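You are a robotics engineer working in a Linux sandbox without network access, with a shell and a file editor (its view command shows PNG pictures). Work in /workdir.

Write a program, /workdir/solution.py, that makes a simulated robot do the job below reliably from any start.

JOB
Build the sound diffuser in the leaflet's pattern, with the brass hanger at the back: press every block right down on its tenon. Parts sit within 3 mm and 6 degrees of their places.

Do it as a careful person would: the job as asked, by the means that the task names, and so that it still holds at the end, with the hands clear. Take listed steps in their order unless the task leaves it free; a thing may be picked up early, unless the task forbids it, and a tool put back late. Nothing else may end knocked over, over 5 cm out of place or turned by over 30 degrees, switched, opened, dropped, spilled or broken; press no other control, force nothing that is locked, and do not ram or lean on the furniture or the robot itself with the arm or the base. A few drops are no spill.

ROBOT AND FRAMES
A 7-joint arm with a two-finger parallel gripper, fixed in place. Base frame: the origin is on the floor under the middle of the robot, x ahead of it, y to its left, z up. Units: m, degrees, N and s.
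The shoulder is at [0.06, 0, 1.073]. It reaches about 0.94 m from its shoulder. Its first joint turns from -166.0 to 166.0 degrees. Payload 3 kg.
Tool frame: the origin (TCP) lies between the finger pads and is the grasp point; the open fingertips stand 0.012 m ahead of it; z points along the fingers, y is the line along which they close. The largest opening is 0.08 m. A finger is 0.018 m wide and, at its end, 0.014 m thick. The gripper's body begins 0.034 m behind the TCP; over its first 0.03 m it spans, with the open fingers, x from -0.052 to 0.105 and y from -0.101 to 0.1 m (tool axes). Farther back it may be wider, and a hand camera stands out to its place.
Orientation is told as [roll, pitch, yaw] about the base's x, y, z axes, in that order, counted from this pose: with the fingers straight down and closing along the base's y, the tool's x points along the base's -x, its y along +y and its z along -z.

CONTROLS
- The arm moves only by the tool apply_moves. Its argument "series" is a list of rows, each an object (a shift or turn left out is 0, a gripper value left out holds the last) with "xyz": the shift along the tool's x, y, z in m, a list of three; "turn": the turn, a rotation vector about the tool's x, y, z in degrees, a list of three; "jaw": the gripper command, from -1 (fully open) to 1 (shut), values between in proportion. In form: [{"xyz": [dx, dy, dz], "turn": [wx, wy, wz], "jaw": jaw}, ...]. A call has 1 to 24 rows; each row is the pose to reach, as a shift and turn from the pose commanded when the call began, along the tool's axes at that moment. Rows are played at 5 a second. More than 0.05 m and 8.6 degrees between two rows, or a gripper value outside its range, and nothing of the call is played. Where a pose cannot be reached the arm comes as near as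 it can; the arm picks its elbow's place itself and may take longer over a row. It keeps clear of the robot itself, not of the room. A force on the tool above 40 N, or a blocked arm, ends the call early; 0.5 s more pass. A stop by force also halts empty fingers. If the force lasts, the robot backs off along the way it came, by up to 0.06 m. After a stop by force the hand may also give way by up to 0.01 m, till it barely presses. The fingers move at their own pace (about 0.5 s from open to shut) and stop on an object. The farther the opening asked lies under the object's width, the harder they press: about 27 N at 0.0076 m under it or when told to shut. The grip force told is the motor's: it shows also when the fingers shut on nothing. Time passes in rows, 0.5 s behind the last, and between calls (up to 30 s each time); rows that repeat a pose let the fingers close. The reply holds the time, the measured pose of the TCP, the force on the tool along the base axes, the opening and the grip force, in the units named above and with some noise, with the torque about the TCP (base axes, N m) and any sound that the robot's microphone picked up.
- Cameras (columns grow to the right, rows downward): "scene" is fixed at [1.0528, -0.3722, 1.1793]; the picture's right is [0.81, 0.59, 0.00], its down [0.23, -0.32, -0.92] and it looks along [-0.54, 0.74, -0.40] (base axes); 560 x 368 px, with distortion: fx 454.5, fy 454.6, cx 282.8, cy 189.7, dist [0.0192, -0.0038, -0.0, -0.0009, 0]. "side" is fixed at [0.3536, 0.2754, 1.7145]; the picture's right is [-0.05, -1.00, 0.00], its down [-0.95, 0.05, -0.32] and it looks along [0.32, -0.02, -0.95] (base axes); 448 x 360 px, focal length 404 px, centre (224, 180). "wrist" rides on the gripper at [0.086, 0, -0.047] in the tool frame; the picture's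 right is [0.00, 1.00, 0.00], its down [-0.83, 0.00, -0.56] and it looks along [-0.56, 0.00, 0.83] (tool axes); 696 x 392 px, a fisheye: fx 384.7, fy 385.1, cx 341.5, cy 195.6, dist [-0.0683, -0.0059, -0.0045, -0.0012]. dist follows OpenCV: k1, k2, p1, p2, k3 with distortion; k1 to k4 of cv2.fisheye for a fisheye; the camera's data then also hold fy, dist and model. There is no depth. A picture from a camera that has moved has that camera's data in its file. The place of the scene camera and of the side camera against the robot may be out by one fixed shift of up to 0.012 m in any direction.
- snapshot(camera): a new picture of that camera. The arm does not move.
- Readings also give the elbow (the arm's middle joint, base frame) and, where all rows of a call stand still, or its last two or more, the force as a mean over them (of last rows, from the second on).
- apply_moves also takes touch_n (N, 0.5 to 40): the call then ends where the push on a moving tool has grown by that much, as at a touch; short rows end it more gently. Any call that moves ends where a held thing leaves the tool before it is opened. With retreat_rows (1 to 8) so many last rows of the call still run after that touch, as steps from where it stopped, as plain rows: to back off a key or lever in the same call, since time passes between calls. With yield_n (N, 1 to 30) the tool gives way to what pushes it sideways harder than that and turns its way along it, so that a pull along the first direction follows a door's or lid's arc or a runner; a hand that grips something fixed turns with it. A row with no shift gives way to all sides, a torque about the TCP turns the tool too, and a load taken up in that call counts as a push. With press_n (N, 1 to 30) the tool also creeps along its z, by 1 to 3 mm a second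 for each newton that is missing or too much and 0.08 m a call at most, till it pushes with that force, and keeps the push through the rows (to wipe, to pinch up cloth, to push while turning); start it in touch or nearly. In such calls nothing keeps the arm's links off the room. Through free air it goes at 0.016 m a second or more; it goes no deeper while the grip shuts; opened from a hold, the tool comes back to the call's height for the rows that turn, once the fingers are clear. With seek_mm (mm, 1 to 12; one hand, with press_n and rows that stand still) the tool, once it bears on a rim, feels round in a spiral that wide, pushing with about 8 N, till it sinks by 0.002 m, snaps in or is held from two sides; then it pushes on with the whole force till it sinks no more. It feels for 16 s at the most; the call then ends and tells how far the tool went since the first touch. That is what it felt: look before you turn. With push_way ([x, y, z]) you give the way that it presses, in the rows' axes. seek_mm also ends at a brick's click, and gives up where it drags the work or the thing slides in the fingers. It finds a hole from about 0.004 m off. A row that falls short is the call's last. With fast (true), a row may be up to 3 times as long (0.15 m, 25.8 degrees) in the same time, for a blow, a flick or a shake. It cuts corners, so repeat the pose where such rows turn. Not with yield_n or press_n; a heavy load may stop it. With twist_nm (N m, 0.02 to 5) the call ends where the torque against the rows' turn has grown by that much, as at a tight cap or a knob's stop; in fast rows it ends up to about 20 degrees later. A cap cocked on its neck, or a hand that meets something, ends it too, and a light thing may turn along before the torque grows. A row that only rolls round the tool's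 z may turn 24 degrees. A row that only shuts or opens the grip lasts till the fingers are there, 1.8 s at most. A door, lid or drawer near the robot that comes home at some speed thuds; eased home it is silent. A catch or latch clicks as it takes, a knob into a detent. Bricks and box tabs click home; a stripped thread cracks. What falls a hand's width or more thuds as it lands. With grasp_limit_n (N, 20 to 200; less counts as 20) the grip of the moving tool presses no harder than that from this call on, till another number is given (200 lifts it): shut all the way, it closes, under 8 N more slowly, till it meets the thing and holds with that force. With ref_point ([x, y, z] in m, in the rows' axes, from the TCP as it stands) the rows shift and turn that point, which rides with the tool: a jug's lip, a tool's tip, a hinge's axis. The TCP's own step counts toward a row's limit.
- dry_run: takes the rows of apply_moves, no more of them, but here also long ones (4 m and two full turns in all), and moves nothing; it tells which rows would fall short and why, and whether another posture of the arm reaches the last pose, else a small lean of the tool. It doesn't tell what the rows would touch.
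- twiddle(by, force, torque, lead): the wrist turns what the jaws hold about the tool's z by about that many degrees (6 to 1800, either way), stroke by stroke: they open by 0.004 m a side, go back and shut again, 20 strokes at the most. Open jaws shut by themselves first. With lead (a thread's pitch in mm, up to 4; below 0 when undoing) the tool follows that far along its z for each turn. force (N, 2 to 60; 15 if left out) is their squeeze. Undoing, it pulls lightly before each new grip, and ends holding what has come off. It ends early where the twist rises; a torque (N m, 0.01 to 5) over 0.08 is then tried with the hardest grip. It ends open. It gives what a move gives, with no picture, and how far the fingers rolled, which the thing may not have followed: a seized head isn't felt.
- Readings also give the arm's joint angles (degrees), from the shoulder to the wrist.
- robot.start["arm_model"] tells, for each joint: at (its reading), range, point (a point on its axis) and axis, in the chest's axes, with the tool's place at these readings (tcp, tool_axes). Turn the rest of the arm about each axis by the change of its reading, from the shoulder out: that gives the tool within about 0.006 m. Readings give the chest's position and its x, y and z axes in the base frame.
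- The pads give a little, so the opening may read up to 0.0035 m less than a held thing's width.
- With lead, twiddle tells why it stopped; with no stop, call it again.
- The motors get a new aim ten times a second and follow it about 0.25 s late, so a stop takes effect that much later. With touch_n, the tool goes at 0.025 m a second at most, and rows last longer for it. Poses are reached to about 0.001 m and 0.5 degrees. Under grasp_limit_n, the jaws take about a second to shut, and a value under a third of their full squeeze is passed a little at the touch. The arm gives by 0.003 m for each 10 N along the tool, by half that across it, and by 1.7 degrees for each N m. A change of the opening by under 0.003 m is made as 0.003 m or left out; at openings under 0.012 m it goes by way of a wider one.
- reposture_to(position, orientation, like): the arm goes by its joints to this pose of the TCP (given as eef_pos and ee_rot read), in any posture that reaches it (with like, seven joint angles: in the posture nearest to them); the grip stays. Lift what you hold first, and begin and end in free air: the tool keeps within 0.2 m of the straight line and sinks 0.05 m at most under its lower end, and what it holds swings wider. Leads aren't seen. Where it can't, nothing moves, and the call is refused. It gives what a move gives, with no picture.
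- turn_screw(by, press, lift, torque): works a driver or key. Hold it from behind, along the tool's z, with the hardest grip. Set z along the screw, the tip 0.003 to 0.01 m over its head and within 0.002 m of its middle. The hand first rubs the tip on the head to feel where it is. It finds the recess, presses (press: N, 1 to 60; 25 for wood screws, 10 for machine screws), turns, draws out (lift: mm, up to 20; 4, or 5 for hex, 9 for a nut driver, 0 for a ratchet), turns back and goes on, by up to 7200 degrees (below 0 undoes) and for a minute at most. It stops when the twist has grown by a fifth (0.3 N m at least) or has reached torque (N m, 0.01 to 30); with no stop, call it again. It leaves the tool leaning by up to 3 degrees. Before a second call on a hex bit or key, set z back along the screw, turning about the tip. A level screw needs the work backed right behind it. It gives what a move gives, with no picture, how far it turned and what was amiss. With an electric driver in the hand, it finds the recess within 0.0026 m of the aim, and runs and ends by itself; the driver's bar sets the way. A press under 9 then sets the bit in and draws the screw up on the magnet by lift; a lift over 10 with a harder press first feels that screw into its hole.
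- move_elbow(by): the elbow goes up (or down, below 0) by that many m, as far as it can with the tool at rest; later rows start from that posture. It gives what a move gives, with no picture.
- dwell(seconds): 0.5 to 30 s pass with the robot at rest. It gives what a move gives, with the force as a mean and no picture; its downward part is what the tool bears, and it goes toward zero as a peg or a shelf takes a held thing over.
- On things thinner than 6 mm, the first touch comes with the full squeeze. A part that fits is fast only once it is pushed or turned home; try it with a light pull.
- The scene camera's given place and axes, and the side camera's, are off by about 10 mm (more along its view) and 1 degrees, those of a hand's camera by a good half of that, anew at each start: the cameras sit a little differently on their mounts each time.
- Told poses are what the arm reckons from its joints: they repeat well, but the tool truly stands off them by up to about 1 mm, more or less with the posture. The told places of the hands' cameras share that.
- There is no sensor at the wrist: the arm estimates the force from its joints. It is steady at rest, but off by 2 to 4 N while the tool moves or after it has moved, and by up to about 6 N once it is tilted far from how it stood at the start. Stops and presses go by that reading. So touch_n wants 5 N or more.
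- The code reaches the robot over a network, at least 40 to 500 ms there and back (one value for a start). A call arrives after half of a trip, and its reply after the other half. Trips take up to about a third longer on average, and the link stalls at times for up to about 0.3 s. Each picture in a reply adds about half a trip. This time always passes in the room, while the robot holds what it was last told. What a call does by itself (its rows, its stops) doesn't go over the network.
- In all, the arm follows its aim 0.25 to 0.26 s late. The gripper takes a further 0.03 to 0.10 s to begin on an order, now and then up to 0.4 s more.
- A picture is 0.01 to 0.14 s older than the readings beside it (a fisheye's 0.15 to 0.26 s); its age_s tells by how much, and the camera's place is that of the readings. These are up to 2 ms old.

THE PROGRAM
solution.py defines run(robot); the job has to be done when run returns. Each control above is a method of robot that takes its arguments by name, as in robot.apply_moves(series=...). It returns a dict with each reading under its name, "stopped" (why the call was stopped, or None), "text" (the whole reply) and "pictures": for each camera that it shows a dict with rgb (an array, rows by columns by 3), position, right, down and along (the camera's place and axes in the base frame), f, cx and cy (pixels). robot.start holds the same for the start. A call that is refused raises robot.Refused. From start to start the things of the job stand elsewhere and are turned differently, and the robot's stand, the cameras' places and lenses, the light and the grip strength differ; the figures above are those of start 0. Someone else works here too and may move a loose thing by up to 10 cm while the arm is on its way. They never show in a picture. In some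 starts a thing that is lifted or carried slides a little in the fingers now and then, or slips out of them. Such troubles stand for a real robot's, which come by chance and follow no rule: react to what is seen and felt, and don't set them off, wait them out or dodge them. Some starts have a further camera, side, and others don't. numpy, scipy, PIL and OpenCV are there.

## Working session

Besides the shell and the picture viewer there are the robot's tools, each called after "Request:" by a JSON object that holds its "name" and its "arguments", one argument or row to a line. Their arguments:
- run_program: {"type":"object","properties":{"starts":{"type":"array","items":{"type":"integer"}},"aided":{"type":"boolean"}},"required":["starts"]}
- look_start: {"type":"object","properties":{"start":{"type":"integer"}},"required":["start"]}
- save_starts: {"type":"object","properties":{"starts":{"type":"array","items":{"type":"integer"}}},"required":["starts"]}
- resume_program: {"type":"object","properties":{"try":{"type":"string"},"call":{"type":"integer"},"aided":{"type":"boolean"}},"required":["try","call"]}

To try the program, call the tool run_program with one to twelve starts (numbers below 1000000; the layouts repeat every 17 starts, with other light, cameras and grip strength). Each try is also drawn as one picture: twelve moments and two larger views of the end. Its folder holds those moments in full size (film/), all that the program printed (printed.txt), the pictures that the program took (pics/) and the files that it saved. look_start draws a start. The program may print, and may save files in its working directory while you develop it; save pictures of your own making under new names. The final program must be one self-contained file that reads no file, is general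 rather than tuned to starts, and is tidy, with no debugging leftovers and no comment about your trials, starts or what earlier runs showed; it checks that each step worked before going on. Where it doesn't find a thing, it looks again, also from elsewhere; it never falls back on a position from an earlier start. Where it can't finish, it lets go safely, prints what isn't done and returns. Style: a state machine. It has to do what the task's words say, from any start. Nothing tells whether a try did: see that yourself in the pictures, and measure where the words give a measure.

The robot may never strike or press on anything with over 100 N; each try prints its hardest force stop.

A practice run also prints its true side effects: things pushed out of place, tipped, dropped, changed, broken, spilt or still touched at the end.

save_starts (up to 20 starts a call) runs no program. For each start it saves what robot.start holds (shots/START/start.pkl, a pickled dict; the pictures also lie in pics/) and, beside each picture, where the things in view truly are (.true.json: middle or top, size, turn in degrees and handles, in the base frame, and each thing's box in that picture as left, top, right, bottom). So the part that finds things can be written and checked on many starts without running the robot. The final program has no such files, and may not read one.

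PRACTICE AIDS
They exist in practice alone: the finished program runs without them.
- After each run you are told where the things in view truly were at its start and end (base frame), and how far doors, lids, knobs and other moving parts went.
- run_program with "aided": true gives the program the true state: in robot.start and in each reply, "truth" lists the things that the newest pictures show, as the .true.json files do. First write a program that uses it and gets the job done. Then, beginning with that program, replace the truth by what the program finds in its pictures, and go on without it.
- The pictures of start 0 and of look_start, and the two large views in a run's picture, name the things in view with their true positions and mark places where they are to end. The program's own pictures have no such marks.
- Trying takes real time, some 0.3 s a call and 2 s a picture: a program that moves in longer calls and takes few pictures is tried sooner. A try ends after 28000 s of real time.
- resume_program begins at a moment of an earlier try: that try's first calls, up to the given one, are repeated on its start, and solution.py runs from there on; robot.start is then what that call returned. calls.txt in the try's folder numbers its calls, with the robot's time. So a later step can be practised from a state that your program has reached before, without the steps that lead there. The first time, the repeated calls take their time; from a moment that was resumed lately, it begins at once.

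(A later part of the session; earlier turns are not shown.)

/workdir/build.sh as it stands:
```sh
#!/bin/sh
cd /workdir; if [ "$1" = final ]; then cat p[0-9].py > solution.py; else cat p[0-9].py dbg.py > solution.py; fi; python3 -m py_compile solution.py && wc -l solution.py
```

```bash
cd /workdir && cat p6.py
```

```text
# ---------------------------------------------------------------------------------------------
# Planning
# ---------------------------------------------------------------------------------------------

class Purpose(Enum):
    MOUNT = auto()    # onto a tenon
    PREPARE = auto()  # to where, or into the pose in which, it can be taken on from
    PARK = auto()     # out of the hand's way


@dataclass(eq=False)
class Move:
    """One trip of a block in the hand."""
    block: Block
    tool: Pose              # where the tool grips it
    width: float            # between the pads
    up: np.ndarray          # the direction in the tool frame that is to point up at the end
    purpose: Purpose
    cost: float
    keep_clear: tuple = ()  # boxes that the block must not be put into

    @property
    def opening(self):
        return self.width + 0.012

    def held(self):
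        return self.block.carried_by(self.tool.inverse())


def moves_of(block):
    """All ways to take up a resting block, as moves that only carry it, and as those that get it on."""
    level = block.moved(rotation=block.lean())
    vertical = np.argmax(np.abs(level.axes[2]))
    carrying, useful = [], []
    for along, side, pitch in itertools.product({0, 1, 2} - {vertical}, (-1, 1), GRIP_PITCHES):
        across = 3 - along - vertical
        forward, reach, width = level.axes[:, along] * side, level.half[along], 2 * level.half[across]
        if width > 0.06:
            continue
        axes = tool_axes(heading_of(forward), pitch)

        def grip(offset, depth, up, purpose, cost):
            tool = Pose(level.origin + UP * (level.half[vertical] - depth) + forward * offset, axes)
            return Move(block, block @ level.inverse() @ tool, width, up @ axes, purpose, cost + 0.5 * (across == 2))

        for offset in (0, reach - 0.02, 0.02 - reach) if reach > 0.025 else (0,):
            move = grip(offset, 0.011, UP, Purpose.PREPARE, abs(pitch) / 100 + 8 * abs(offset))
            if abs(pitch) < 15 or gaps(body_boxes(move.tool), [block]).min() > 0:
                carrying.append(move)
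        if block.upright() and abs(pitch) < 15:
            useful.append(grip(0, 0.007, UP, Purpose.MOUNT, abs(pitch) / 40))
        leaning = np.sign(pitch) * forward
        if abs(pitch) > 20 and leaning @ level.axes[:, 2] > level.axes[2, 2] + 0.5:
            move = grip(np.sign(pitch) * (reach - 0.011), 0.011, leaning, Purpose.PREPARE, abs(abs(pitch) - 45) / 60)
            hand = np.vstack([box.corners() for box in body_boxes(move.tool)])
            if (block.to_local(hand) @ (leaning @ level.axes)).min() > 0.005 - reach:
                useful.append(move)
    return carrying, useful


class Bench:
    """What is known about the work, and the moves that this allows."""
    LEAST_GAP = 0.003
    RISE = UP * 0.15

    def __init__(self, chain, base):
        self.chain = chain
        self.base = base
        self.leaflet = box_between((-0.5, 0.22, -0.03), (0.5, 0.5, 0.28), base)
        self.stand = box_between(chain.shoulder - [0.2, 0.2, 1.0], chain.shoulder + [0.2, 0.2, 0])
        self.ground = None
        self.pattern = {}
        self.mounted = []
        self.loose = []

    # What stands where

    def seated(self, cell, base=None):
        """The block of a cell where it belongs."""
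        pose = cell_pose(base or self.base, cell).raised(HEIGHTS[self.pattern[cell]] / 2)
        return Block.of(self.pattern[cell], pose.origin, pose.axes)

    def assembly(self, base=None):
        return [base_box(base or self.base)] + [self.seated(cell, base) for cell in self.mounted]

    def tenons(self):
        half = TENON_WIDTH / 2
        return [box_between((-half, -half, 0), (half, half, TENON_HEIGHT), cell_pose(self.base, cell))
                for cell in self.pattern if cell not in self.mounted]

    def fixtures(self):
        return [self.leaflet, self.stand] + self.assembly() + ([self.ground.mat, self.ground.table] if self.ground else [])

    def ceiling(self):
        """The space that a block might take up unbeknown."""
        (left, right), (front, back) = WORK_AREA
        return box_between((left, front, -0.05), (right, back, max(HEIGHTS.values()) - BASE_THICKNESS), self.base)

    def others(self, block):
        return [other for other in self.loose if other is not block]

    def due_cells(self):
        """The free cells of the leaflet's current step."""
        for colour in HEIGHTS:
            cells = [cell for cell in self.pattern if self.pattern[cell] == colour and cell not in self.mounted]
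            if cells:
                return cells
        return []

    def lacking(self):
        """The colours of which not all blocks are accounted for."""
        colours = [block.colour for block in self.loose] + [self.pattern[cell] for cell in self.mounted]
        return [colour for colour in HEIGHTS if colours.count(colour) < GRID]

    def refit_base(self, views, others):
        """Follows the base, which has some play in its stops."""
        def edges_of(base, view):
            boxes = self.assembly(base)
            found = [rim_edges(base, view, boxes[1:] + others)]
            for block in boxes[1:]:
                points, directions, _ = box_edges(block, view, 7, BEVEL)
                seen = view.sees(points, boxes + others, -0.0005) & (points[:, 2] > block.origin[2])
                found.append((points[seen], directions[seen], np.full(seen.sum(), 0.6)))
            return [np.concatenate(part) for part in zip(*found)]

        self.base = fit(self.base, edges_of, views, freedom_of(0.003, 0.003, yaw=1.2))
        return support(self.base, edges_of, views)[0]

    # Where the hand can go

    def arm_boxes(self, tool, opening):
        """The hand and the forearm at a pose; None unless the arm reaches it, and comes from above."""
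        joints = self.chain.posture(tool)
        if joints is None or self.chain.solve(tool.raised(0.1), joints, True) is None:
            return None
        return hand_boxes(tool, opening) + [self.chain.forearm(joints)]

    def obstruction(self, tool, opening, fixed, loose, load=()):
        """The loose blocks in the arm's way down to a pose, and a cost; None if moving them won't do."""
        if gaps(hand_boxes(tool, opening), fixed, self.RISE).min() < self.LEAST_GAP:
            return None
        boxes = self.arm_boxes(tool, opening)
        if boxes is None or gaps(boxes[-1:], fixed, self.RISE).min() < self.LEAST_GAP:
            return None
        room = gaps(boxes + list(load), loose, self.RISE).min(0) if loose else np.zeros(0)
        blockers = [block for block, gap in zip(loose, room) if gap < self.LEAST_GAP]
        least = np.r_[room[room >= self.LEAST_GAP], gaps(boxes, fixed, self.RISE).min()].min()
        return blockers, 1.1 * len(blockers) + 0.4 * max(0.0, 1 - least / 0.008)

    def is_clear(self, tool, opening, obstacles):
        return self.obstruction(tool, opening, obstacles, []) is not None

    def turning(self, tool, heading):
        """A small cost for turning the hand to a pose from a heading, and for twisting the wrist."""
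        own = self.chain.split(tool)[0]
        return (abs(own - heading) + abs(own - self.chain.bearing(tool.origin))) / 2000

    def options(self, moves, heading):
        """The moves that only loose blocks obstruct, as (cost, move, those blocks), the cheapest first."""
        fixed, found = self.fixtures() + self.tenons(), []
        for move in moves:
            verdict = self.obstruction(move.tool, move.opening, fixed, self.others(move.block))
            if verdict:
                cost = move.cost + verdict[1] + 0.5 * move.block.setbacks + self.turning(move.tool, heading)
                found.append((cost, move, verdict[0]))
        return sorted(found, key=lambda entry: entry[0])

    def mountings(self, held, heading, loose):
        """The ways to mount a block held thus, as (cost, cell, seated block, blocks in the way)."""
        fixed, found = self.fixtures(), []
        for cell, quarter in itertools.product(self.due_cells(), (0, 90, 180, 270)):
            seated = self.seated(cell).moved(rotation=UP * quarter)
            tool = seated @ held.inverse()
            verdict = self.obstruction(tool, RELEASE_OPENING, fixed, loose, [seated])
            if verdict:
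                found.append((verdict[1] + self.turning(tool, heading), cell, seated, verdict[0]))
        return sorted(found, key=lambda entry: entry[0])

    def spots(self, block, others):
        """Places to put a block down, the roomiest first."""
        points = plan_points(self.base, *(np.arange(low, high, 0.01) for low, high in WORK_AREA)).reshape(-1, 3)
        radius, edge = self.chain.distance(points), self.ground.edge_distance(points)
        room = np.abs(self.base.to_local(points))[:, :2].max(1) - 1.5 * PITCH
        for other in others:
            local = other.to_local(np.c_[points[:, :2], np.full(len(points), other.origin[2])])
            room = np.minimum(room, np.linalg.norm(np.maximum(np.abs(local) - other.half, 0), axis=1) + BLOCK_WIDTH / 2)
        off_rim = np.abs((np.abs(self.ground.mat.to_local(points)) - self.ground.mat.half)[:, :2].max(1))
        merit = (np.minimum(room, 0.15) + 0.5 * np.minimum(edge, 0.06) - 0.6 * np.maximum(np.abs(radius - 0.58) - 0.12, 0)
                 - 0.04 * np.linalg.norm(points - block.origin, axis=1))
        merit[(edge < 0.043) | (off_rim < 0.031) | (room < 0.06) | (np.abs(radius - 0.58) > 0.2)] = -np.inf
        while merit.max() > -np.inf:
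            best = points[merit.argmax()]
            merit[np.linalg.norm(points - best, axis=1) < 0.025] = -np.inf
            yield best

    def can_get_on(self, block, solid):
        """Whether the next step with a block could be taken at once."""
        return any(self.is_clear(move.tool, move.opening, solid) for move in moves_of(block)[1])

    def hemmed_in(self, block):
        """Whether the blocks that are mounted before this one would keep the hand from it."""
        solid = self.fixtures() + [self.seated(cell) for cell, colour in self.pattern.items()
                                   if HEIGHTS[colour] <= HEIGHTS[block.colour]]
        return not any(self.is_clear(move.tool, move.opening, solid) for move in moves_of(block)[0])

    def resting_place(self, move, held):
        """The block where a move can put it down, or None."""
        others = self.others(move.block)
        solid = self.fixtures() + self.tenons() + others
        standing = [self.leaflet] + self.assembly() + others + list(move.keep_clear)
        turned = held.carried_by(move.tool).moved(rotation=swing(move.tool.axes @ move.up, UP))
        level = turned.moved(rotation=turned.lean())
        square = heading_of(self.base.axes[:, 0]) - heading_of(level.axes[:, np.argmin(np.abs(level.axes[2]))])
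        turns = sorted(wrap(square + np.arange(0, 360, 30)), key=abs)
        spots = list(itertools.islice(self.spots(move.block, others), 60))
        for margin, spot, angle in itertools.chain(itertools.product([0.008], spots[:15], turns),
                                                   itertools.product([0.0], spots, turns)):
            block = self.ground.rest(level.moved(spot - level.origin, UP * angle))
            if block is None or gaps([block], standing, self.RISE).min() < 0.015:
                continue
            tool = block @ held.inverse()
            if (gaps(body_boxes(tool), solid, self.RISE).min() > margin and self.is_clear(tool, move.opening, solid)
                    and (move.purpose is Purpose.PARK or self.can_get_on(block, solid)) and not self.hemmed_in(block)):
                return block
        return None

    def clear_above(self, tool, boxes_at, obstacles):
        """The lowest pose straight above tool at which the boxes keep well clear of the obstacles."""
        while gaps(boxes_at(tool), obstacles).min() < 0.02:
            tool = tool.raised(0.01)
        return tool

    def route(self, start, end, joints, boxes_at, obstacles):
        """The waypoints of the lowest clear way up, across and down, or None."""
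        middle = self.chain.shoulder + 0.55 * unit(((start.origin + end.origin) / 2 - self.chain.shoulder) * [1, 1, 0])
        lowest = max(self.clear_above(pose, boxes_at, obstacles).origin[2] for pose in (start, end))
        detours = [[], [Pose(middle, tool_axes(self.chain.split(end)[0]))],
                   [Pose(middle, tool_axes(self.chain.split(pose)[0])) for pose in (start, end)]]
        for detour, level in itertools.product(detours, lowest + np.arange(0, 0.2, 0.02)):
            across = [pose.raised(level - pose.origin[2]) for pose in [start] + detour + [end]]
            if (all(gaps(boxes_at(pose), obstacles).min() > 0.016 for pose in self.chain.through(across, 0.025))
                    and self.chain.follow(self.chain.through([start] + across + [end]), joints) is not None):
                return across + [end]
        return None

    def viewpoint(self, target, heading, slant, distance, clear_of=()):
        """A pose from which the camera looks at target about as asked, past the given boxes; or None."""
        obstacles = self.fixtures() + [self.ceiling()]
        changes = lattice((0, 8, 16, -8, -16), (0, -0.04, 0.04), (0, 15, -15, 30, -30))
        for more_slant, farther, turned in sorted(changes, key=lambda change: np.abs(change / [8, 0.04, 15]).sum()):
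            axes = tool_axes(heading + turned, CAMERA_SLANT - 7 - slant - more_slant)
            back = turn(UP * (heading + turned)) @ turn([0, -slant - more_slant, 0]) @ UP * (distance + farther)
            tool = Pose(target + back - axes @ CAMERA_PLACE, axes)
            sight = [Box(target + 0.03 * unit(back), np.eye(3), np.full(3, 0.014))]
            if (self.is_clear(tool.raised(-0.02), MAX_OPENING, obstacles)
                    and (not clear_of or gaps(sight, clear_of, back).min() > 0)):
                return tool
        return None

    # What to do next

    def next_move(self, heading):
        """A move that brings the leaflet's current step on, or None."""
        move = self.clear_away([block for block in self.loose if self.hemmed_in(block)], (), heading, 2)
        if move:
            return move
        due = self.seated(self.due_cells()[0])
        held = min(moves_of(due)[1], key=lambda move: move.cost).held()
        for _, _, seated, blockers in self.mountings(held, heading, self.loose):
            if not blockers:
                break
            move = self.clear_away(blockers, (seated, *hand_boxes(seated @ held.inverse(), MAX_OPENING)), heading, 1)
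            if move:
                return move
        moves = []
        for block in self.loose:
            if block.colour == due.colour:
                carrying, useful = moves_of(block)
                extra = 0 if block.upright() else 1
                moves += [replace(move, cost=move.cost + extra + 1) for move in carrying]
                if block.ends_known or block.upright():
                    moves += [replace(move, cost=move.cost + extra) for move in useful]
        return self.first_possible(moves, heading, 2)

    def clear_away(self, blockers, keep_clear, heading, depth):
        moves = [replace(move, purpose=Purpose.PARK, keep_clear=keep_clear)
                 for block in blockers for move in moves_of(block)[0]]
        return self.first_possible(moves, heading, depth)

    def first_possible(self, moves, heading, depth):
        """The cheapest of the moves that can be made, or else a move that clears the way for one."""
        for _, move, blockers in self.options(moves, heading)[:4 + 6 * depth]:
            if blockers:
                way = move.keep_clear + tuple(self.arm_boxes(move.tool, move.opening))
                move = depth and self.clear_away(blockers, way, heading, depth - 1)
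            elif move.purpose is Purpose.MOUNT:
                ways = self.mountings(move.held(), heading, self.others(move.block))
                move = any(not blockers for *_, blockers in ways) and move
            else:
                move = self.resting_place(move, move.held()) and move
            if move:
                return move
        return None
```

```bash
cd /workdir && cat p7.py dbg.py; cat runs/007_start0/log.txt
```

```text
# ---------------------------------------------------------------------------------------------
# The state machine
# ---------------------------------------------------------------------------------------------

# Views of the work: the spot to the right of and behind the base's middle, the camera's heading
# against the way to the back, its slant off the vertical, and its distance.
SURVEY_VIEWS = [(0, 0, -75, 22, 0.27), (0.26, 0, -60, 25, 0.30), (0.28, -0.03, 0, 5, 0.30), (0.26, 0, 75, 25, 0.30),
                (0, 0, 110, 10, 0.27), (0, 0, 0, 40, 0.30), (0, 0.2, 0, 48, 0.36), (0, 0, 0, 8, 0.25),
                (-0.26, 0, -70, 22, 0.30), (-0.28, -0.03, 0, 10, 0.32), (-0.26, 0, 70, 25, 0.30)]


class State(Enum):
    FIND_BASE = auto()
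    SURVEY = auto()
    SEARCH = auto()
    PLAN = auto()
    INSPECT = auto()
    APPROACH = auto()
    GRASP = auto()
    CARRY = auto()
    SET_DOWN = auto()
    INSERT = auto()
    PRESS = auto()
    CHECK = auto()
    GIVE_UP = auto()
    DONE = auto()


class Builder:
    """Each state is the method of its name, which gives the next state."""
    MAX_SETBACKS, MAX_GRASPS = 30, 80
    GUARD = 8.0

    def __init__(self, robot):
        self.robot = robot
        self.arm = Arm(robot)
        self.chain = self.arm.chain
        self.camera = Camera()
        self.bench = None
        self.move = None       # the move under way
        self.held = None       # its block, in the tool frame, while it is in the hand
        self.target = None     # where that block is to go
        self.cell = None
        self.doubts = []       # places where things weren't as expected
        self.inspected = []
        self.just_searched = False
        self.setbacks = self.grasps = 0
        self.reason = ""

    def run(self):
        state = State.FIND_BASE
        while state is not State.DONE:
            if self.setbacks > self.MAX_SETBACKS or self.grasps > self.MAX_GRASPS:
                state = self.fail("too many setbacks")
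            try:
                state = getattr(self, state.name.lower())()
            except self.robot.Refused as refusal:
                state = State.DONE if state is State.GIVE_UP else self.fail(f"a call was refused: {refusal}")

    # Helpers

    def fail(self, reason):
        self.reason = reason
        return State.GIVE_UP

    def setback(self, *places):
        """Notes that a step went wrong, and goes on to look at the places concerned."""
        self.setbacks += 1
        self.doubts += places
        if self.move:
            self.move.block.setbacks += 1
        if self.held and self.holding():
            return State.CARRY
        self.held = None
        return State.SEARCH

    def holding(self):
        return abs(self.arm.opening - self.move.width + 0.001) < 0.004

    def heading(self):
        return self.chain.split(self.arm.aim)[0]

    def boxes_at(self, tool):
        if self.held:
            return hand_boxes(tool, self.move.width) + [self.held.carried_by(tool)]
        return hand_boxes(tool, MAX_OPENING)

    def obstacles(self):
        bench = self.bench
        return bench.fixtures() + bench.tenons() + bench.loose + ([] if self.held else [bench.ceiling()])

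    def above(self, tool):
        return self.bench.clear_above(tool, self.boxes_at, self.obstacles())

    def travel(self, end):
        """Takes the hand, and what it holds, to a pose in free air. Tells whether it got there."""
        route = self.bench.route(self.arm.aim, end, self.arm.joints, self.boxes_at, self.obstacles())
        if route is None or not self.arm.go(*route):
            return False
        self.arm.raise_elbow()
        return True

    def look(self):
        return View(self.arm.picture(), self.camera, self.arm.pose, self.arm.opening)

    def look_from(self, requests):
        """Pictures for the (target, heading, slant, distance) that the arm can get to, with open fingers."""
        self.arm.go(self.above(self.arm.aim))
        self.arm.set_jaws(MAX_OPENING)
        poses = [self.bench.viewpoint(*request) for request in requests]
        return [self.look() for pose in poses if pose and self.travel(pose)]

    def look_all_over(self, attempt):
        """The survey's pictures, from other places at each attempt."""
        base, back = self.bench.base, heading_of(self.bench.base.axes[:, 1])
        wider, turned = ((1.0, 0), (1.4, 30), (0.6, -30))[attempt]
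        return self.look_from([(base.to_world([u * wider, v, 0]), back + heading + turned, slant, distance + 0.02 * attempt)
                               for u, v, heading, slant, distance in SURVEY_VIEWS])

    def take_stock(self, views):
        """Keeps the loose blocks that the views bear out or don't show, and looks for the rest."""
        bench = self.bench
        for block in list(bench.loose):
            others = bench.assembly() + bench.others(block)
            if colour_share(block, views, others)[1] >= 20:
                block.move_to(settle(block, views, others) if len(views) > 2 else block)
                if evidence(block, views, others) < 0.42:
                    bench.loose.remove(block)
        tops = sorted({TENON_HEIGHT} | {HEIGHTS[bench.pattern[cell]] for cell in bench.mounted})
        for region, floors in ((WORK_AREA, [-BASE_THICKNESS - 0.002]), ([(-0.16, 0.16)] * 2, tops)):
            bench.loose += find_blocks(views, bench.base, region, bench.base.origin[2] + np.array(floors),
                                       bench.assembly()[1:] + bench.loose, [base_box(bench.base), bench.leaflet])
        for block in bench.loose:
            read_ends(block, views, bench.assembly() + bench.others(block))

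    def measure_held(self, view):
        held = fit_in_hand(self.held, view)
        if held:
            block = held.carried_by(view.tool)
            read_ends(block, [view], [])
            self.held = block.carried_by(view.tool.inverse())
        return held is not None

    def let_go(self, opening):
        """Opens the fingers, and gives the block where it was left."""
        block = self.held.carried_by(self.arm.pose)
        self.arm.set_jaws(opening)
        self.held = None
        return block

    # States

    def find_base(self):
        scene = self.robot.start["pictures"]["scene"]
        hint = scene["position"] + scene["along"] * (BENCH_HEIGHTS.mean() - scene["position"][2]) / scene["along"][2]
        for radius, aside in itertools.product((0.5, 0.4, 0.6), (0, -20, 20, -45, 45)):
            bearing = self.chain.bearing(hint) + aside
            self.arm.go(Pose(self.chain.shoulder + towards(bearing) * radius, tool_axes(bearing, 8)))
            base = spot_base(self.look())
            if base:
                self.bench = Bench(self.chain, base)
                return State.SURVEY
        return self.fail("the base wasn't found")

    def survey(self):
        bench, views = self.bench, []
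        for attempt in range(3):
            views += self.look_all_over(attempt)
            bench.base, miss = calibrate(self.camera, bench.base, views)
            leaflet = miss < 1.0 and find_leaflet(views, bench.base)
            if not leaflet:
                continue
            bench.leaflet = leaflet
            self.take_stock(views)
            bench.pattern = read_pattern(views, leaflet, bench.loose) or {}
            if bench.pattern:
                bench.ground = Ground(views, bench.base, bench.assembly() + bench.loose)
                return State.SEARCH if bench.lacking() else State.PLAN
        return self.fail("the base couldn't be measured or the leaflet couldn't be read")

    def search(self):
        bench = self.bench
        places = []
        for place in self.doubts:
            if all(np.linalg.norm((place - other)[:2]) > 0.1 for other in places):
                places.append(np.r_[place[:2], bench.base.origin[2]])
        self.doubts, self.move, self.just_searched = [], None, True
        views = self.look_from([(place, self.chain.bearing(place) + turned, slant, 0.3)
                                for place in places for turned, slant in ((-70, 25), (0, 10), (0, 35), (80, 25))])
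        for attempt in range(4):
            if views:
                bench.refit_base(views, bench.loose)
                self.take_stock(views)
            if attempt == 3 or views and not bench.lacking():
                return State.PLAN
            views += self.look_all_over(attempt)

    def plan(self):
        bench = self.bench
        if not bench.due_cells():
            return State.CHECK
        if self.block_to_inspect():
            return State.INSPECT
        self.move = bench.next_move(self.heading())
        if self.move:
            return State.APPROACH
        if self.just_searched:
            return self.fail("no block of the next step can be found and taken up")
        return self.setback()

    def block_to_inspect(self):
        colour = self.bench.pattern[self.bench.due_cells()[0]]
        return next((block for block in self.bench.loose if block.colour == colour and not block.upright()
                     and not block.ends_known and block not in self.inspected), None)

    def inspect(self):
        """Looks at a lying block's ends for the mortise."""
        bench, block = self.bench, self.block_to_inspect()
        self.inspected.append(block)
        others = bench.assembly() + bench.others(block)
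        ends = [(block.to_world(UP * end * block.half[2]), heading_of(-end * block.axes[:, 2])) for end in (-1, 1)]
        for face, heading in sorted(ends, key=lambda end: abs(wrap(end[1] - self.chain.bearing(block.origin)))):
            pose = not block.ends_known and bench.viewpoint(face, heading, 48, 0.28, others + [bench.leaflet])
            if pose and self.travel(pose):
                view = self.look()
                if evidence(block, [view], others) > 0.35:
                    read_ends(block, [view], others)
        return State.PLAN

    def approach(self):
        """Goes over the block, and checks that it and its neighbours are where they were."""
        bench, move, block = self.bench, self.move, self.move.block
        if not self.travel(self.above(move.tool.moved(-0.07 * move.tool.axes[:, 2]))):
            return self.setback(block.origin)
        self.arm.set_jaws(MAX_OPENING)
        view = self.look()
        others = bench.assembly() + bench.others(block)
        seen = fit(block, outline_of(others, 14), [view], freedom_of(0.005, 0.005, yaw=6))
        if evidence(seen, [view], others) < (0.2 if self.just_searched else 0.35):
            return self.setback(block.origin)
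        for other in [] if self.just_searched else bench.others(block):
            share, count = colour_share(other, [view], bench.assembly() + bench.others(other))
            if count >= 12 and share < 0.5:
                return self.setback(other.origin)
        self.just_searched = False
        move.tool = seen @ block.inverse() @ move.tool
        block.move_to(seen)
        if read_ends(block, [view], others):
            return State.PLAN
        room = gaps(hand_boxes(move.tool, move.opening), bench.fixtures() + bench.others(block), bench.RISE).min()
        return State.GRASP if room > 0.001 else State.PLAN

    def grasp(self):
        move, arm = self.move, self.arm
        self.grasps += 1
        arm.set_jaws(move.opening)
        if not (self.travel(self.above(move.tool)) and arm.go(move.tool, touch_n=self.GUARD)):
            return self.setback(move.block.origin)
        arm.trim(move.tool, 0.001)
        arm.set_jaws(0.0)
        if not self.holding():
            arm.set_jaws(move.opening)
            return self.setback(move.block.origin)
        self.held = move.held().moved(move.tool.to_local(move.tool.origin) - move.tool.to_local(arm.pose.origin) * [1, 0, 1])
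        self.bench.loose.remove(move.block)
        return State.CARRY

    def carry(self):
        """Lifts the block, sees how it sits in the hand, and takes it to where it is to go."""
        bench, move = self.bench, self.move
        self.arm.go(self.above(self.arm.aim))
        if not self.holding():
            return self.setback(self.arm.pose.origin)
        seen = self.measure_held(self.look())
        self.cell = self.target = None
        if move.purpose is Purpose.MOUNT:
            ways = [way for way in bench.mountings(self.held, self.heading(), bench.loose) if not way[3]]
            if seen and ways and move.block.setbacks < 3:
                _, self.cell, self.target, _ = ways[0]
        for purpose in (move.purpose, Purpose.PARK):
            self.target = self.target or bench.resting_place(replace(move, purpose=purpose), self.held)
        self.target = self.target or move.block
        if not self.travel(self.above(self.target @ self.held.inverse())) or not self.holding():
            return self.setback(self.arm.pose.origin)
        return State.INSERT if self.cell else State.SET_DOWN

    def set_down(self):
        arm = self.arm
        self.measure_held(self.look())
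        goal = self.target @ self.held.inverse()
        arm.go(goal.raised(arm.aim.origin[2] - goal.origin[2]))
        if self.holding():
            arm.go(goal.raised(0.004), touch_n=self.GUARD) and arm.go(goal.raised(-0.002), step=0.002, touch_n=6)
        if not self.holding() or arm.miss(goal)[0] > 0.007:
            return self.setback(goal.origin)
        block = self.let_go(self.move.opening)
        self.bench.loose.append(block.moved(UP * (self.target.origin[2] - block.origin[2]), block.lean()))
        arm.go(self.above(arm.aim))
        return State.PLAN

    def insert(self):
        """Lines the block up with its tenon and pushes it on."""
        bench, arm = self.bench, self.arm
        quarter = 90 * round(heading_of(self.target.axes[:, 0] @ bench.base.axes) / 90)
        for _ in range(3):
            view = self.look()
            if not self.measure_held(view):
                return self.setback(arm.pose.origin)
            bench.refit_base([view], bench.loose + [self.held.carried_by(view.tool)])
            self.target = bench.seated(self.cell).moved(rotation=UP * quarter)
            goal = self.target @ self.held.inverse()
            over = self.above(goal)
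            shift, angle = np.linalg.norm((over.origin - arm.pose.origin)[:2]), arm.miss(over)[1]
            arm.go(over)
            if shift < 0.003 and angle < 2:
                break
        arm.trim(over, 0.0008)
        ready = goal.raised(TENON_HEIGHT + 0.004)
        if not (self.holding() and arm.go(ready, touch_n=self.GUARD)):
            return self.setback(goal.origin)
        arm.trim(ready)
        arm.snaps = 0

        def proud():
            return arm.pose.origin[2] - goal.origin[2]

        arm.go(goal, step=0.001, touch_n=12)
        if self.holding() and proud() > TENON_HEIGHT - 0.005:
            arm.play([arm.aim] * 3, press_n=14, seek_mm=4, push_way=(-UP @ arm.aim.axes).tolist())
        if not self.holding() or proud() > TENON_HEIGHT - 0.005:
            return self.setback(goal.origin)
        self.let_go(RELEASE_OPENING)
        return State.PRESS

    def press(self):
        """Presses the block home with the shut fingers."""
        arm = self.arm
        top = self.target.to_world(UP * self.target.half[2])
        touching = Pose(top + UP * FINGERTIP, tool_axes(self.heading(), self.chain.split(arm.aim)[1][1]))
        arm.go(arm.aim.raised(touching.origin[2] + 0.018 - arm.aim.origin[2]))
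        arm.set_jaws(0.0)
        for force in (22, 30):
            arm.go(touching.raised(0.013))
            arm.go(touching.raised(-0.014), step=0.0012, touch_n=force)
            proud = arm.pose.origin[2] - touching.origin[2]
            if arm.snaps:
                break
        arm.go(self.above(touching))
        if abs(proud) > (0.005 if arm.snaps else 0.002):
            return self.setback(top)
        self.bench.mounted.append(self.cell)
        self.move = None
        return State.PLAN

    def check(self):
        """Looks the diffuser over from above, which also leaves the hand clear of it."""
        bench = self.bench
        back = heading_of(bench.base.axes[:, 1])
        views = self.look_from([(bench.base.origin, back + turned, 3, 0.34) for turned in (-60, 60, 0)])
        bench.refit_base(views, [])
        boxes = bench.assembly()
        missing = [cell for cell, block in zip(bench.mounted, boxes[1:])
                   if colour_share(block, views, [box for box in boxes if box is not block])[0] < 0.5]
        if missing:
            bench.mounted = [cell for cell in bench.mounted if cell not in missing]
            return self.setback(bench.base.origin)
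        print("The diffuser is built: all 16 blocks are pressed home.")
        return State.DONE

    def give_up(self):
        if self.held:
            goal = self.move.block @ self.held.inverse()
            self.travel(self.above(goal))
            self.arm.go(self.arm.aim.raised(goal.origin[2] - self.arm.aim.origin[2]), touch_n=self.GUARD)
            self.let_go(self.move.opening)
        if self.bench:
            self.arm.go(self.above(self.arm.aim).raised(0.05))
        free = self.bench and [f"{colour} at row {row + 1}, column {column + 1}" for (row, column), colour
                               in self.bench.pattern.items() if (row, column) not in self.bench.mounted]
        print(f"Stopped, as {self.reason}. Not mounted: {'; '.join(free) if free else 'all blocks'}.")
        return State.DONE


def run(robot):
    Builder(robot).run()


# ======== development tail ========
import pickle, time, traceback
_LOG = []
def log(*a):
    _LOG.append(' '.join(str(x) for x in a))
    if _ECHO: print(_LOG[-1])
_ECHO = False
def mm(v, d=1): return '[' + ' '.join('%.*f' % (d, x) for x in np.ravel(v) * 1000) + ']'
def dg(v, d=1): return '[' + ' '.join('%.*f' % (d, x) for x in np.ravel(v)) + ']'
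class Recorder:
    def __init__(s, robot):
        s.robot, s.start, s.Refused, s.rec, s.truth, s.n = robot, robot.start, robot.Refused, [], None, 0
    def __getattr__(s, name):
        def call(**kw):
            r = getattr(s.robot, name)(**kw); s.n += 1
            keep = dict(r)
            if r.get('pictures'):
                keep['pictures'] = {k: dict(p, rgb=cv2.imencode('.png', p['rgb'])[1]) for k, p in r['pictures'].items()}
            s.rec.append((name, kw, keep))
            if r.get('truth'): s.truth = r['truth']
            if name != 'snapshot':
                opts = {k: v for k, v in kw.items() if k not in ('series', 'push_way')}
                heard = [l for l in r['text'].split('\n') if l.startswith('heard')]
                if r['stopped'] or heard or opts:
                    log('     call', s.n, name, opts, 'z%.4f' % r['eef_pos'][2], 'F', dg(r['force']), 'w%.4f' % r['gripper_width'], (r['stopped'] or '')[:150], *heard)
            return r
        return call
def _wrap(name):
    f = getattr(Builder, name)
    def g(s):
        t = time.time(); nxt = f(s); B = s.bench; x = ''
        uv = lambda p: mm(B.base.to_local(p), 0)
        if name == 'plan' and nxt is State.APPROACH:
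            m = s.move; h, l = s.chain.split(m.tool); x = '%s %s%s %s h%d p%d cost%.1f' % (m.purpose.name, m.block.colour, '' if m.block.upright() else '_', uv(m.block.origin), h, l[1], m.cost)
        if name == 'carry' and s.held: x = 'to %s %s' % (s.cell, uv(s.target.origin))
        if name in ('survey', 'search') and B: x = 'lacking %s ' % B.lacking() + ' '.join(b.colour[0] + ('' if b.upright() else '_') + ('' if b.ends_known else '?') + uv(b.origin) + ('L%d' % np.linalg.norm(b.lean()) if np.linalg.norm(b.lean()) > 3 else '') for b in B.loose)
        if name == 'survey': x += ' cam %s %s cast %s' % (mm(s.camera.mount.origin), dg(turn_between(np.eye(3), s.camera.mount.axes)), dg(s.camera.cast, 2))
        log('%s>%s #%d %.0fs q%s' % (name.upper(), nxt.name, s.robot.n, time.time() - t, dg(s.arm.joints[2:6], 0)), x)
        return nxt
    setattr(Builder, name, g)
for _s in State:
    if _s is not State.DONE: _wrap(_s.name.lower())
def _spy(owner, name, say):
    f = getattr(owner, name) if owner else globals()[name]
    def g(*a, **k):
        before = say(None, *a) ; r = f(*a, **k); t = say((before, r), *a)
        if t: log('   ', t)
        return r
    setattr(owner, name, g) if owner else globals().__setitem__(name, g)
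_spy(None, 'fit_in_hand', lambda r, held, view: r and ('hand ' + ('NONE' if r[1] is None else '%s d%s rot%s ev%.2f' % (mm(r[1].origin), mm(r[1].origin - held.origin), dg(turn_between(held.axes, r[1].axes)), evidence(r[1].carried_by(view.tool), [view], [])))))
_spy(Bench, 'refit_base', lambda r, B, *a: B.base if r is None else 'base d%s yaw%.2f sup%.2f' % (mm(r[0].to_local(B.base.origin)[:2]), turn_between(r[0].axes, B.base.axes)[2], r[1]))
_spy(Arm, 'trim', lambda r, arm, pose, *a: (arm.miss(pose), arm.robot.n) if r is None else r[0][1] < arm.robot.n and 'trim %.1f>%.1f mm %.2f>%.2f deg n%d' % (r[0][0][0] * 1e3, arm.miss(pose)[0] * 1e3, r[0][0][1], arm.miss(pose)[1], arm.robot.n - r[0][1]))
_spy(Bench, 'route', lambda r, *a: r and r[1] is None and 'NO ROUTE')
_spy(Builder, 'setback', lambda r, s, *a: r and 'SETBACK %d at line %s' % (s.setbacks, traceback.extract_stack()[-3].line[:10] + str(traceback.extract_stack()[-3].lineno)))
def run(robot):
    rec = Recorder(robot); b = Builder(rec); t = time.time()
    try: b.run()
    except Exception:
        log(traceback.format_exc()); print(traceback.format_exc()[-600:])
    print('setbacks', b.setbacks, 'grasps', b.grasps, 'calls', rec.n, 'real %.0f' % (time.time() - t))
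    open('log.txt', 'w').write('\n'.join(_LOG) + '\n')
    pickle.dump(({k: v for k, v in robot.start.items()}, rec.rec), open('rec.pkl', 'wb'))
FIND_BASE>SURVEY #2 4s q[22 121 1 71] 
     call 11 move_elbow {'by': 0.3} z0.9969 F [-1.1 0.1 1.0] w0.0800 
SURVEY>PLAN #26 53s q[12 102 -8 58] lacking [] o[166 -80 34] c[-166 -80 23] c[-166 -0 23] t[166 80 10] o[244 -80 34] c[-244 -80 23] b[166 0 -3] c[-244 -1 22] o[-244 80 35] t[-166 80 10] o[-323 -1 34] t[244 0 10] b[244 80 -3] t[-322 -81 9] b[323 -80 -4] b[323 0 -4] cam [-0.8 -0.0 1.1] [0.5 -0.1 0.5] cast [0.26 -0.42 4.69]
PLAN>APPROACH #26 1s q[12 102 -8 58] PARK orange [244 -80 34] h131 p0 cost0.0
APPROACH>GRASP #29 14s q[2 84 -2 56] 
     call 32 apply_moves {'touch_n': 8.0} z0.8413 F [-1.3 -0.2 2.8] w0.0569 
GRASP>CARRY #33 5s q[1 85 -1 50] 
    hand [1.1 -0.0 40.2] d[0.9 -0.0 -1.1] rot[-0.2 -0.5 -0.2] ev0.76
     call 38 move_elbow {'by': 0.3} z0.8525 F [-1.2 -0.6 0.0] w0.0447 
CARRY>SET_DOWN #38 14s q[22 118 -18 37] to None [-460 -130 27]
    hand [0.8 0.0 39.6] d[-0.3 0.1 -0.6] rot[-0.0 0.4 -0.3] ev0.74
     call 41 apply_moves {'touch_n': 8.0} z0.8357 F [-2.7 0.2 2.1] w0.0447 
     call 42 apply_moves {'touch_n': 6} z0.8331 F [-2.1 -0.2 1.8] w0.0447 stopped in row 5: the force on the tool changed by as much as was asked; the commanded pose now lies on the row's line, as far along as the tool got
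SET_DOWN>PLAN #44 9s q[25 118 -15 41] 
PLAN>APPROACH #44 1s q[25 118 -15 41] MOUNT black [323 -80 -4] h133 p0 cost0.0
APPROACH>GRASP #47 6s q[8 64 -6 64] 
     call 50 apply_moves {'touch_n': 8.0} z0.7703 F [-0.6 0.1 2.1] w0.0567 
GRASP>CARRY #51 7s q[7 61 -8 55] 
    hand [0.9 -0.2 5.8] d[0.6 -0.2 -2.1] rot[0.2 -0.9 -0.0] ev0.71
CARRY>INSERT #54 13s q[11 94 -12 45] to (1, 0) [-72 24 15]
    hand [1.2 -0.0 5.1] d[0.3 0.1 -0.6] rot[0.0 -0.8 -0.1] ev0.70
Traceback (most recent call last):
  File "solution.py", line 1755, in run
    try: b.run()
         ~~~~~^^
  File "solution.py", line 1367, in run
    state = getattr(self, state.name.lower())()
  File "solution.py", line 1729, in g
    t = time.time(); nxt = f(s); B = s.bench; x = ''
                           ~^^^
  File "solution.py", line 1620, in insert
    bench.refit_base([view], bench.loose + [self.held.carried_by(view.tool)])
    ~~~~~~~~~~~~~~~~^^^^^^^^^^^^^^^^^^^^^^^^^^^^^^^^^^^^^^^^^^^^^^^^^^^^^^^^^
  File "solution.py", line 1744, in g
    before = say(None, *a) ; r = f(*a, **k); t = say((before, r), *a)
                                 ~^^^^^^^^^
  File "solution.py", line 1132, in refit_base
    self.base = fit(self.base, edges_of, views, freedom_of(0.003, 0.003, yaw=1.2))
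                ~~~^^^^^^^^^^^^^^^^^^^^^^^^^^^^^^^^^^^^^^^^^^^^^^^^^^^^^^^^^^^^^^^
  File "solution.py", line 557, in fit
    measured = measure(2.0) if search else None
               ~~~~~~~^^^^^
  File "solution.py", line 544, in measure
    found = [(view,) + edges_of(model, view) for view in views]
             ~~~~~~~~^~~~~~~~~~~~~~~~~~~~~~~
TypeError: can only concatenate tuple (not "list") to tuple
```

```bash
cd /workdir && sed -i 's/return \[np.concatenate(part) for part in zip(\*found)\]/return tuple(np.concatenate(part) for part in zip(*found))/' p6.py && ./build.sh
```

```text
1760 solution.py
```

Request:
{"name": "run_program", "arguments": {
  "starts": [0],
  "aided": true
}}

```text
start 0: the program ran to its end; ended at 1692 s after 1025 calls; force stops 0; side effects: none; picture: runs/008_start0/film.png
truly, at the start (base frame, m): orange block middle [0.538, 0.558, 0.8], turned -49.0 degrees; teal block middle [0.827, 0.156, 0.775], turned -44.0 degrees; cream block middle [0.48, 0.39, 0.788], turned -48.0 degrees; black block middle [0.771, 0.211, 0.763], turned -43.0 degrees; black block middle [0.825, 0.045, 0.763], turned -47.0 degrees; cream block middle [0.425, 0.445, 0.788], turned -42.0 degrees; orange block middle [0.426, 0.556, 0.8], turned -46.0 degrees; teal block middle [0.828, 0.268, 0.775], turned -41.0 degrees; cream block middle [0.537, 0.446, 0.788], turned -45.0 degrees; black block middle [0.882, 0.101, 0.763], turned -49.0 degrees; teal block middle [0.37, 0.5, 0.775], turned -44.0 degrees; orange block middle [0.77, 0.1, 0.8], turned -48.0 degrees; teal block middle [0.593, 0.503, 0.775], turned -43.0 degrees; orange block middle [0.715, 0.155, 0.8], turned -47.0 degrees; black block middle [0.883, 0.213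, 0.763], turned -42.0 degrees; cream block middle [0.482, 0.501, 0.788], turned -46.0 degrees
truly, at the end (base frame, m): orange block middle [0.538, 0.558, 0.8], turned -49.0 degrees; teal block middle [0.583, 0.16, 0.767], turned 15.0 degrees; cream block middle [0.48, 0.39, 0.788], turned -48.0 degrees; black block middle [0.756, 0.329, 0.781], turned -45.0 degrees; black block middle [0.751, 0.104, 0.763], turned -46.0 degrees; cream block middle [0.425, 0.445, 0.788], turned -42.0 degrees; orange block middle [0.426, 0.557, 0.8], turned -46.0 degrees; teal block middle [0.421, 0.692, 0.767], turned -46.0 degrees; cream block middle [0.537, 0.446, 0.788], turned -45.0 degrees; black block middle [0.955, 0.157, 0.763], turned -38.0 degrees; teal block middle [0.37, 0.5, 0.775], turned -44.0 degrees; orange block middle [0.392, 0.351, 0.792], turned -45.0 degrees; teal block middle [0.593, 0.503, 0.775], turned -43.0 degrees; orange block middle [0.498, 0.246, 0.792], turned -75.0 degrees; black block middle [0.62, 0.397, 0.781], turned 45.0 degrees; cream block middle [0.482, 0.501, 0.788], turned -46.0 degrees
Stopped, as too many setbacks. Not mounted: orange at row 1, column 1; teal at row 1, column 2; cream at row 1, column 3; cream at row 2, column 2; orange at row 2, column 3; teal at row 2, column 4; cream at row 3, column 1; black at row 3, column 2; teal at row 3, column 3; orange at row 3, column 4; teal at row 4, column 1; orange at row 4, column 2; black at row 4, column 3; cream at row 4, column 4.
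setbacks 31 grasps 55 calls 1025 real 1666
```

```bash
cd /workdir && cut -c1-170 runs/008_start0/log.txt | sed -n 12,110p
```

```text
    NO ROUTE
    SETBACK 2 at line return sel1545
APPROACH>SEARCH #38 1s q[2 62 -4 73] 
     call 42 move_elbow {'by': 0.3} z0.9884 F [0.0 -1.4 0.7] w0.0800 
    base d[0.2 -0.1] yaw0.03 sup0.96
SEARCH>PLAN #49 14s q[2 62 -4 73] lacking [] o[167 -81 35] c[-165 -1 23] c[-165 -81 22] t[166 80 9] b[167 -0 -3] o[245 -80 35] c[-243 -81 22] o[-243 79 35] c[-243 -1 22] 
PLAN>APPROACH #49 1s q[2 62 -4 73] MOUNT black [323 -80 -3] h133 p-11 cost0.3
    NO ROUTE
    SETBACK 3 at line return sel1545
APPROACH>SEARCH #49 1s q[2 62 -4 73] 
     call 53 move_elbow {'by': 0.3} z0.9884 F [-1.3 0.2 0.3] w0.0800 
     call 60 move_elbow {'by': 0.3} z0.9883 F [-2.3 0.0 -0.6] w0.0800 
    base d[-0.0 -0.2] yaw0.07 sup0.96
SEARCH>PLAN #61 14s q[16 62 -14 73] lacking [] o[167 -81 35] c[-165 -1 23] c[-165 -81 22] t[166 81 9] b[167 -0 -3] o[245 -81 35] c[-243 -81 22] o[-243 79 35] c[-243 -1 22
PLAN>APPROACH #61 1s q[16 62 -14 73] MOUNT black [323 -80 -3] h133 p-11 cost0.3
    NO ROUTE
    SETBACK 4 at line return sel1545
APPROACH>SEARCH #61 1s q[16 62 -14 73] 
    base d[0.0 0.0] yaw0.04 sup0.96
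SEARCH>PLAN #71 15s q[14 61 -13 74] lacking [] o[167 -81 36] c[-165 -1 23] c[-165 -81 22] t[166 81 9] b[167 -0 -3] o[245 -81 35] c[-243 -81 22] o[-243 79 35] c[-243 -1 22
PLAN>APPROACH #71 2s q[14 61 -13 74] PARK orange [167 -81 36] h133 p0 cost0.0
     call 73 move_elbow {'by': 0.3} z0.9145 F [-1.3 0.5 -0.4] w0.0800 
APPROACH>GRASP #75 5s q[19 97 -13 52] 
     call 78 move_elbow {'by': 0.3} z0.8941 F [-2.0 0.5 0.6] w0.0569 
     call 79 apply_moves {'touch_n': 8.0} z0.8436 F [-0.9 -0.6 1.4] w0.0569 
GRASP>CARRY #80 5s q[17 97 -15 45] 
    hand [-0.2 -0.6 19.0] d[-0.3 -0.6 -22.4] rot[-0.2 -0.0 0.3] ev0.73
     call 84 move_elbow {'by': 0.3} z0.8421 F [-1.7 0.5 -0.7] w0.0447 
CARRY>SET_DOWN #84 10s q[19 137 -12 28] to None [-50 -170 27]
    hand [-0.5 -0.7 41.4] d[-0.3 -0.1 22.4] rot[-0.0 0.3 0.2] ev0.75
     call 87 apply_moves {'touch_n': 8.0} z0.8384 F [-1.8 -0.1 0.0] w0.0447 
     call 88 apply_moves {'touch_n': 6} z0.8353 F [-1.4 -0.3 1.5] w0.0447 stopped in row 5: the force on the tool changed by as much as was asked; the commanded pose now 
SET_DOWN>PLAN #90 8s q[23 137 -6 34] 
PLAN>APPROACH #90 2s q[23 137 -6 34] PARK orange [245 -81 35] h42 p0 cost0.0
APPROACH>GRASP #93 5s q[6 84 -4 57] 
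     call 96 apply_moves {'touch_n': 8.0} z0.8432 F [-0.9 0.1 1.7] w0.0567 
GRASP>CARRY #97 6s q[5 84 -5 50] 
    hand [0.7 -0.9 40.6] d[-0.1 -0.9 -1.0] rot[-0.3 0.1 -0.0] ev0.77
     call 101 move_elbow {'by': 0.3} z0.8637 F [-0.8 0.8 -1.1] w0.0447 
CARRY>SET_DOWN #101 9s q[21 140 -10 29] to None [-200 -170 26]
    hand [0.7 -0.9 41.2] d[0.1 -0.0 0.6] rot[-0.1 0.0 0.3] ev0.77
     call 104 apply_moves {'touch_n': 8.0} z0.8378 F [-1.1 0.4 1.3] w0.0447 
     call 105 apply_moves {'touch_n': 6} z0.8351 F [-1.0 0.4 0.9] w0.0447 stopped in row 4: the force on the tool changed by as much as was asked; the commanded pose now 
SET_DOWN>PLAN #107 7s q[23 140 -6 33] 
PLAN>APPROACH #107 2s q[23 140 -6 33] PARK teal [245 0 9] h45 p-2 cost0.0
APPROACH>GRASP #110 7s q[10 62 -8 62] 
     call 113 apply_moves {'touch_n': 8.0} z0.7923 F [-2.0 1.6 0.4] w0.0567 
GRASP>CARRY #114 9s q[9 58 -9 56] 
    hand [0.3 -1.5 15.5] d[0.9 -1.5 -1.1] rot[-0.8 2.5 0.1] ev0.72
     call 118 move_elbow {'by': 0.3} z0.8134 F [-1.7 -0.3 -0.5] w0.0447 
CARRY>SET_DOWN #118 11s q[11 128 -5 26] to None [70 -170 1]
    hand [1.8 -1.1 15.4] d[1.5 0.4 -0.1] rot[0.1 -0.2 0.0] ev0.77
     call 121 apply_moves {'touch_n': 8.0} z0.7876 F [-2.5 0.5 0.9] w0.0447 
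     call 122 apply_moves {'touch_n': 6} z0.7848 F [-2.0 -0.3 1.0] w0.0447 stopped in row 4: the force on the tool changed by as much as was asked; the commanded pose now
SET_DOWN>PLAN #124 9s q[14 129 -2 36] 
PLAN>APPROACH #124 1s q[14 129 -2 36] MOUNT black [167 -0 -3] h46 p0 cost0.0
APPROACH>GRASP #127 4s q[2 77 -2 57] 
     call 130 apply_moves {'touch_n': 8.0} z0.7707 F [-2.4 1.4 0.3] w0.0567 
    trim 1.3>0.8 mm 0.17>0.17 deg n1
GRASP>CARRY #132 9s q[2 74 -2 48] 
    hand [0.6 -1.3 7.0] d[0.8 -1.3 -1.6] rot[0.1 1.5 -0.2] ev0.67
CARRY>INSERT #135 7s q[3 66 -3 55] to (0, 3) [72 72 15]
    hand [0.3 -1.3 7.2] d[-0.3 0.0 0.2] rot[0.0 0.0 0.1] ev0.70
    base d[1.2 -1.1] yaw0.06 sup0.97
    trim 0.8>0.5 mm 0.40>0.11 deg n3
     call 141 apply_moves {'touch_n': 8.0} z0.8069 F [-0.7 0.1 0.3] w0.0447 
    trim 0.4>0.4 mm 0.20>0.20 deg n3
     call 145 apply_moves {'touch_n': 12} z0.7910 F [-1.3 0.7 4.4] w0.0447 
INSERT>PRESS #146 25s q[3 64 -3 53] 
     call 150 apply_moves {'touch_n': 22} z0.8091 F [-4.1 -0.8 5.2] w0.0000 stopped in row 23: the force on the tool changed by as much as was asked; the commanded pose n
PRESS>PLAN #151 11s q[4 66 -3 60] 
PLAN>APPROACH #151 1s q[4 66 -3 60] PREPARE black [322 0 -3] h-49 p-25 cost1.2
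     call 153 move_elbow {'by': 0.3} z0.8895 F [-1.1 0.0 0.7] w0.0000 
APPROACH>GRASP #155 6s q[-20 64 -8 48] 
     call 158 move_elbow {'by': 0.3} z0.8960 F [-1.7 0.3 0.7] w0.0569 
     call 159 apply_moves {'touch_n': 8.0} z0.7660 F [-0.3 0.5 0.5] w0.0569 
    trim 1.3>0.6 mm 0.19>0.19 deg n1
    SETBACK 5 at line return sel1574
GRASP>SEARCH #162 9s q[-18 46 -6 47] 
    base d[-2.1 1.8] yaw-0.58 sup0.85
SEARCH>PLAN #170 13s q[9 58 -2 70] lacking [] c[-160 -3 25] c[-164 -83 22] t[167 80 10] c[-241 -84 22] o[-243 76 35] c[-242 -4 22] t[-164 77 11] o[-320 -4 35] b[245 81 -3
PLAN>APPROACH #170 1s q[9 58 -2 70] MOUNT black [325 -79 -3] h42 p0 cost0.0
APPROACH>GRASP #173 5s q[4 66 -5 62] 
     call 176 apply_moves {'touch_n': 8.0} z0.7711 F [-1.6 0.7 2.0] w0.0569 
GRASP>CARRY #177 6s q[4 62 -6 54] 
    hand [-0.1 -1.2 6.8] d[-0.1 -1.2 -1.1] rot[-0.3 0.9 -0.3] ev0.67
CARRY>SET_DOWN #180 6s q[6 90 -6 43] to None [230 -90 -3]
    hand [-0.2 -1.1 6.7] d[-0.1 0.1 -0.1] rot[-0.2 -0.2 -0.1] ev0.68
     call 183 apply_moves {'touch_n': 8.0} z0.7749 F [-1.9 -0.8 1.7] w0.0447 
     call 184 apply_moves {'touch_n': 6} z0.7713 F [-0.4 0.4 2.6] w0.0447 stopped in row 4: the force on the tool changed by as much as was asked; the commanded pose now 
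SET_DOWN>PLAN #186 9s q[6 92 -5 50] 
PLAN>APPROACH #186 1s q[6 92 -5 50] MOUNT black [230 -90 -3] h44 p0 cost0.0
APPROACH>GRASP #189 3s q[6 90 -5 52] 
     call 192 apply_moves {'touch_n': 8.0} z0.7714 F [-1.4 0.0 2.9] w0.0567 
GRASP>CARRY #193 5s q[6 88 -6 42] 
    hand [0.6 -1.2 6.8] d[0.7 -1.2 -0.9] rot[0.1 1.0 -0.3] ev0.65
CARRY>SET_DOWN #196 4s q[6 90 -6 43] to None [230 -90 -3]
    hand [0.4 -1.2 6.9] d[-0.2 0.0 0.1] rot[0.0 0.0 0.0] ev0.67
     call 199 apply_moves {'touch_n': 8.0} z0.7744 F [-1.7 0.0 -0.6] w0.0447 
```

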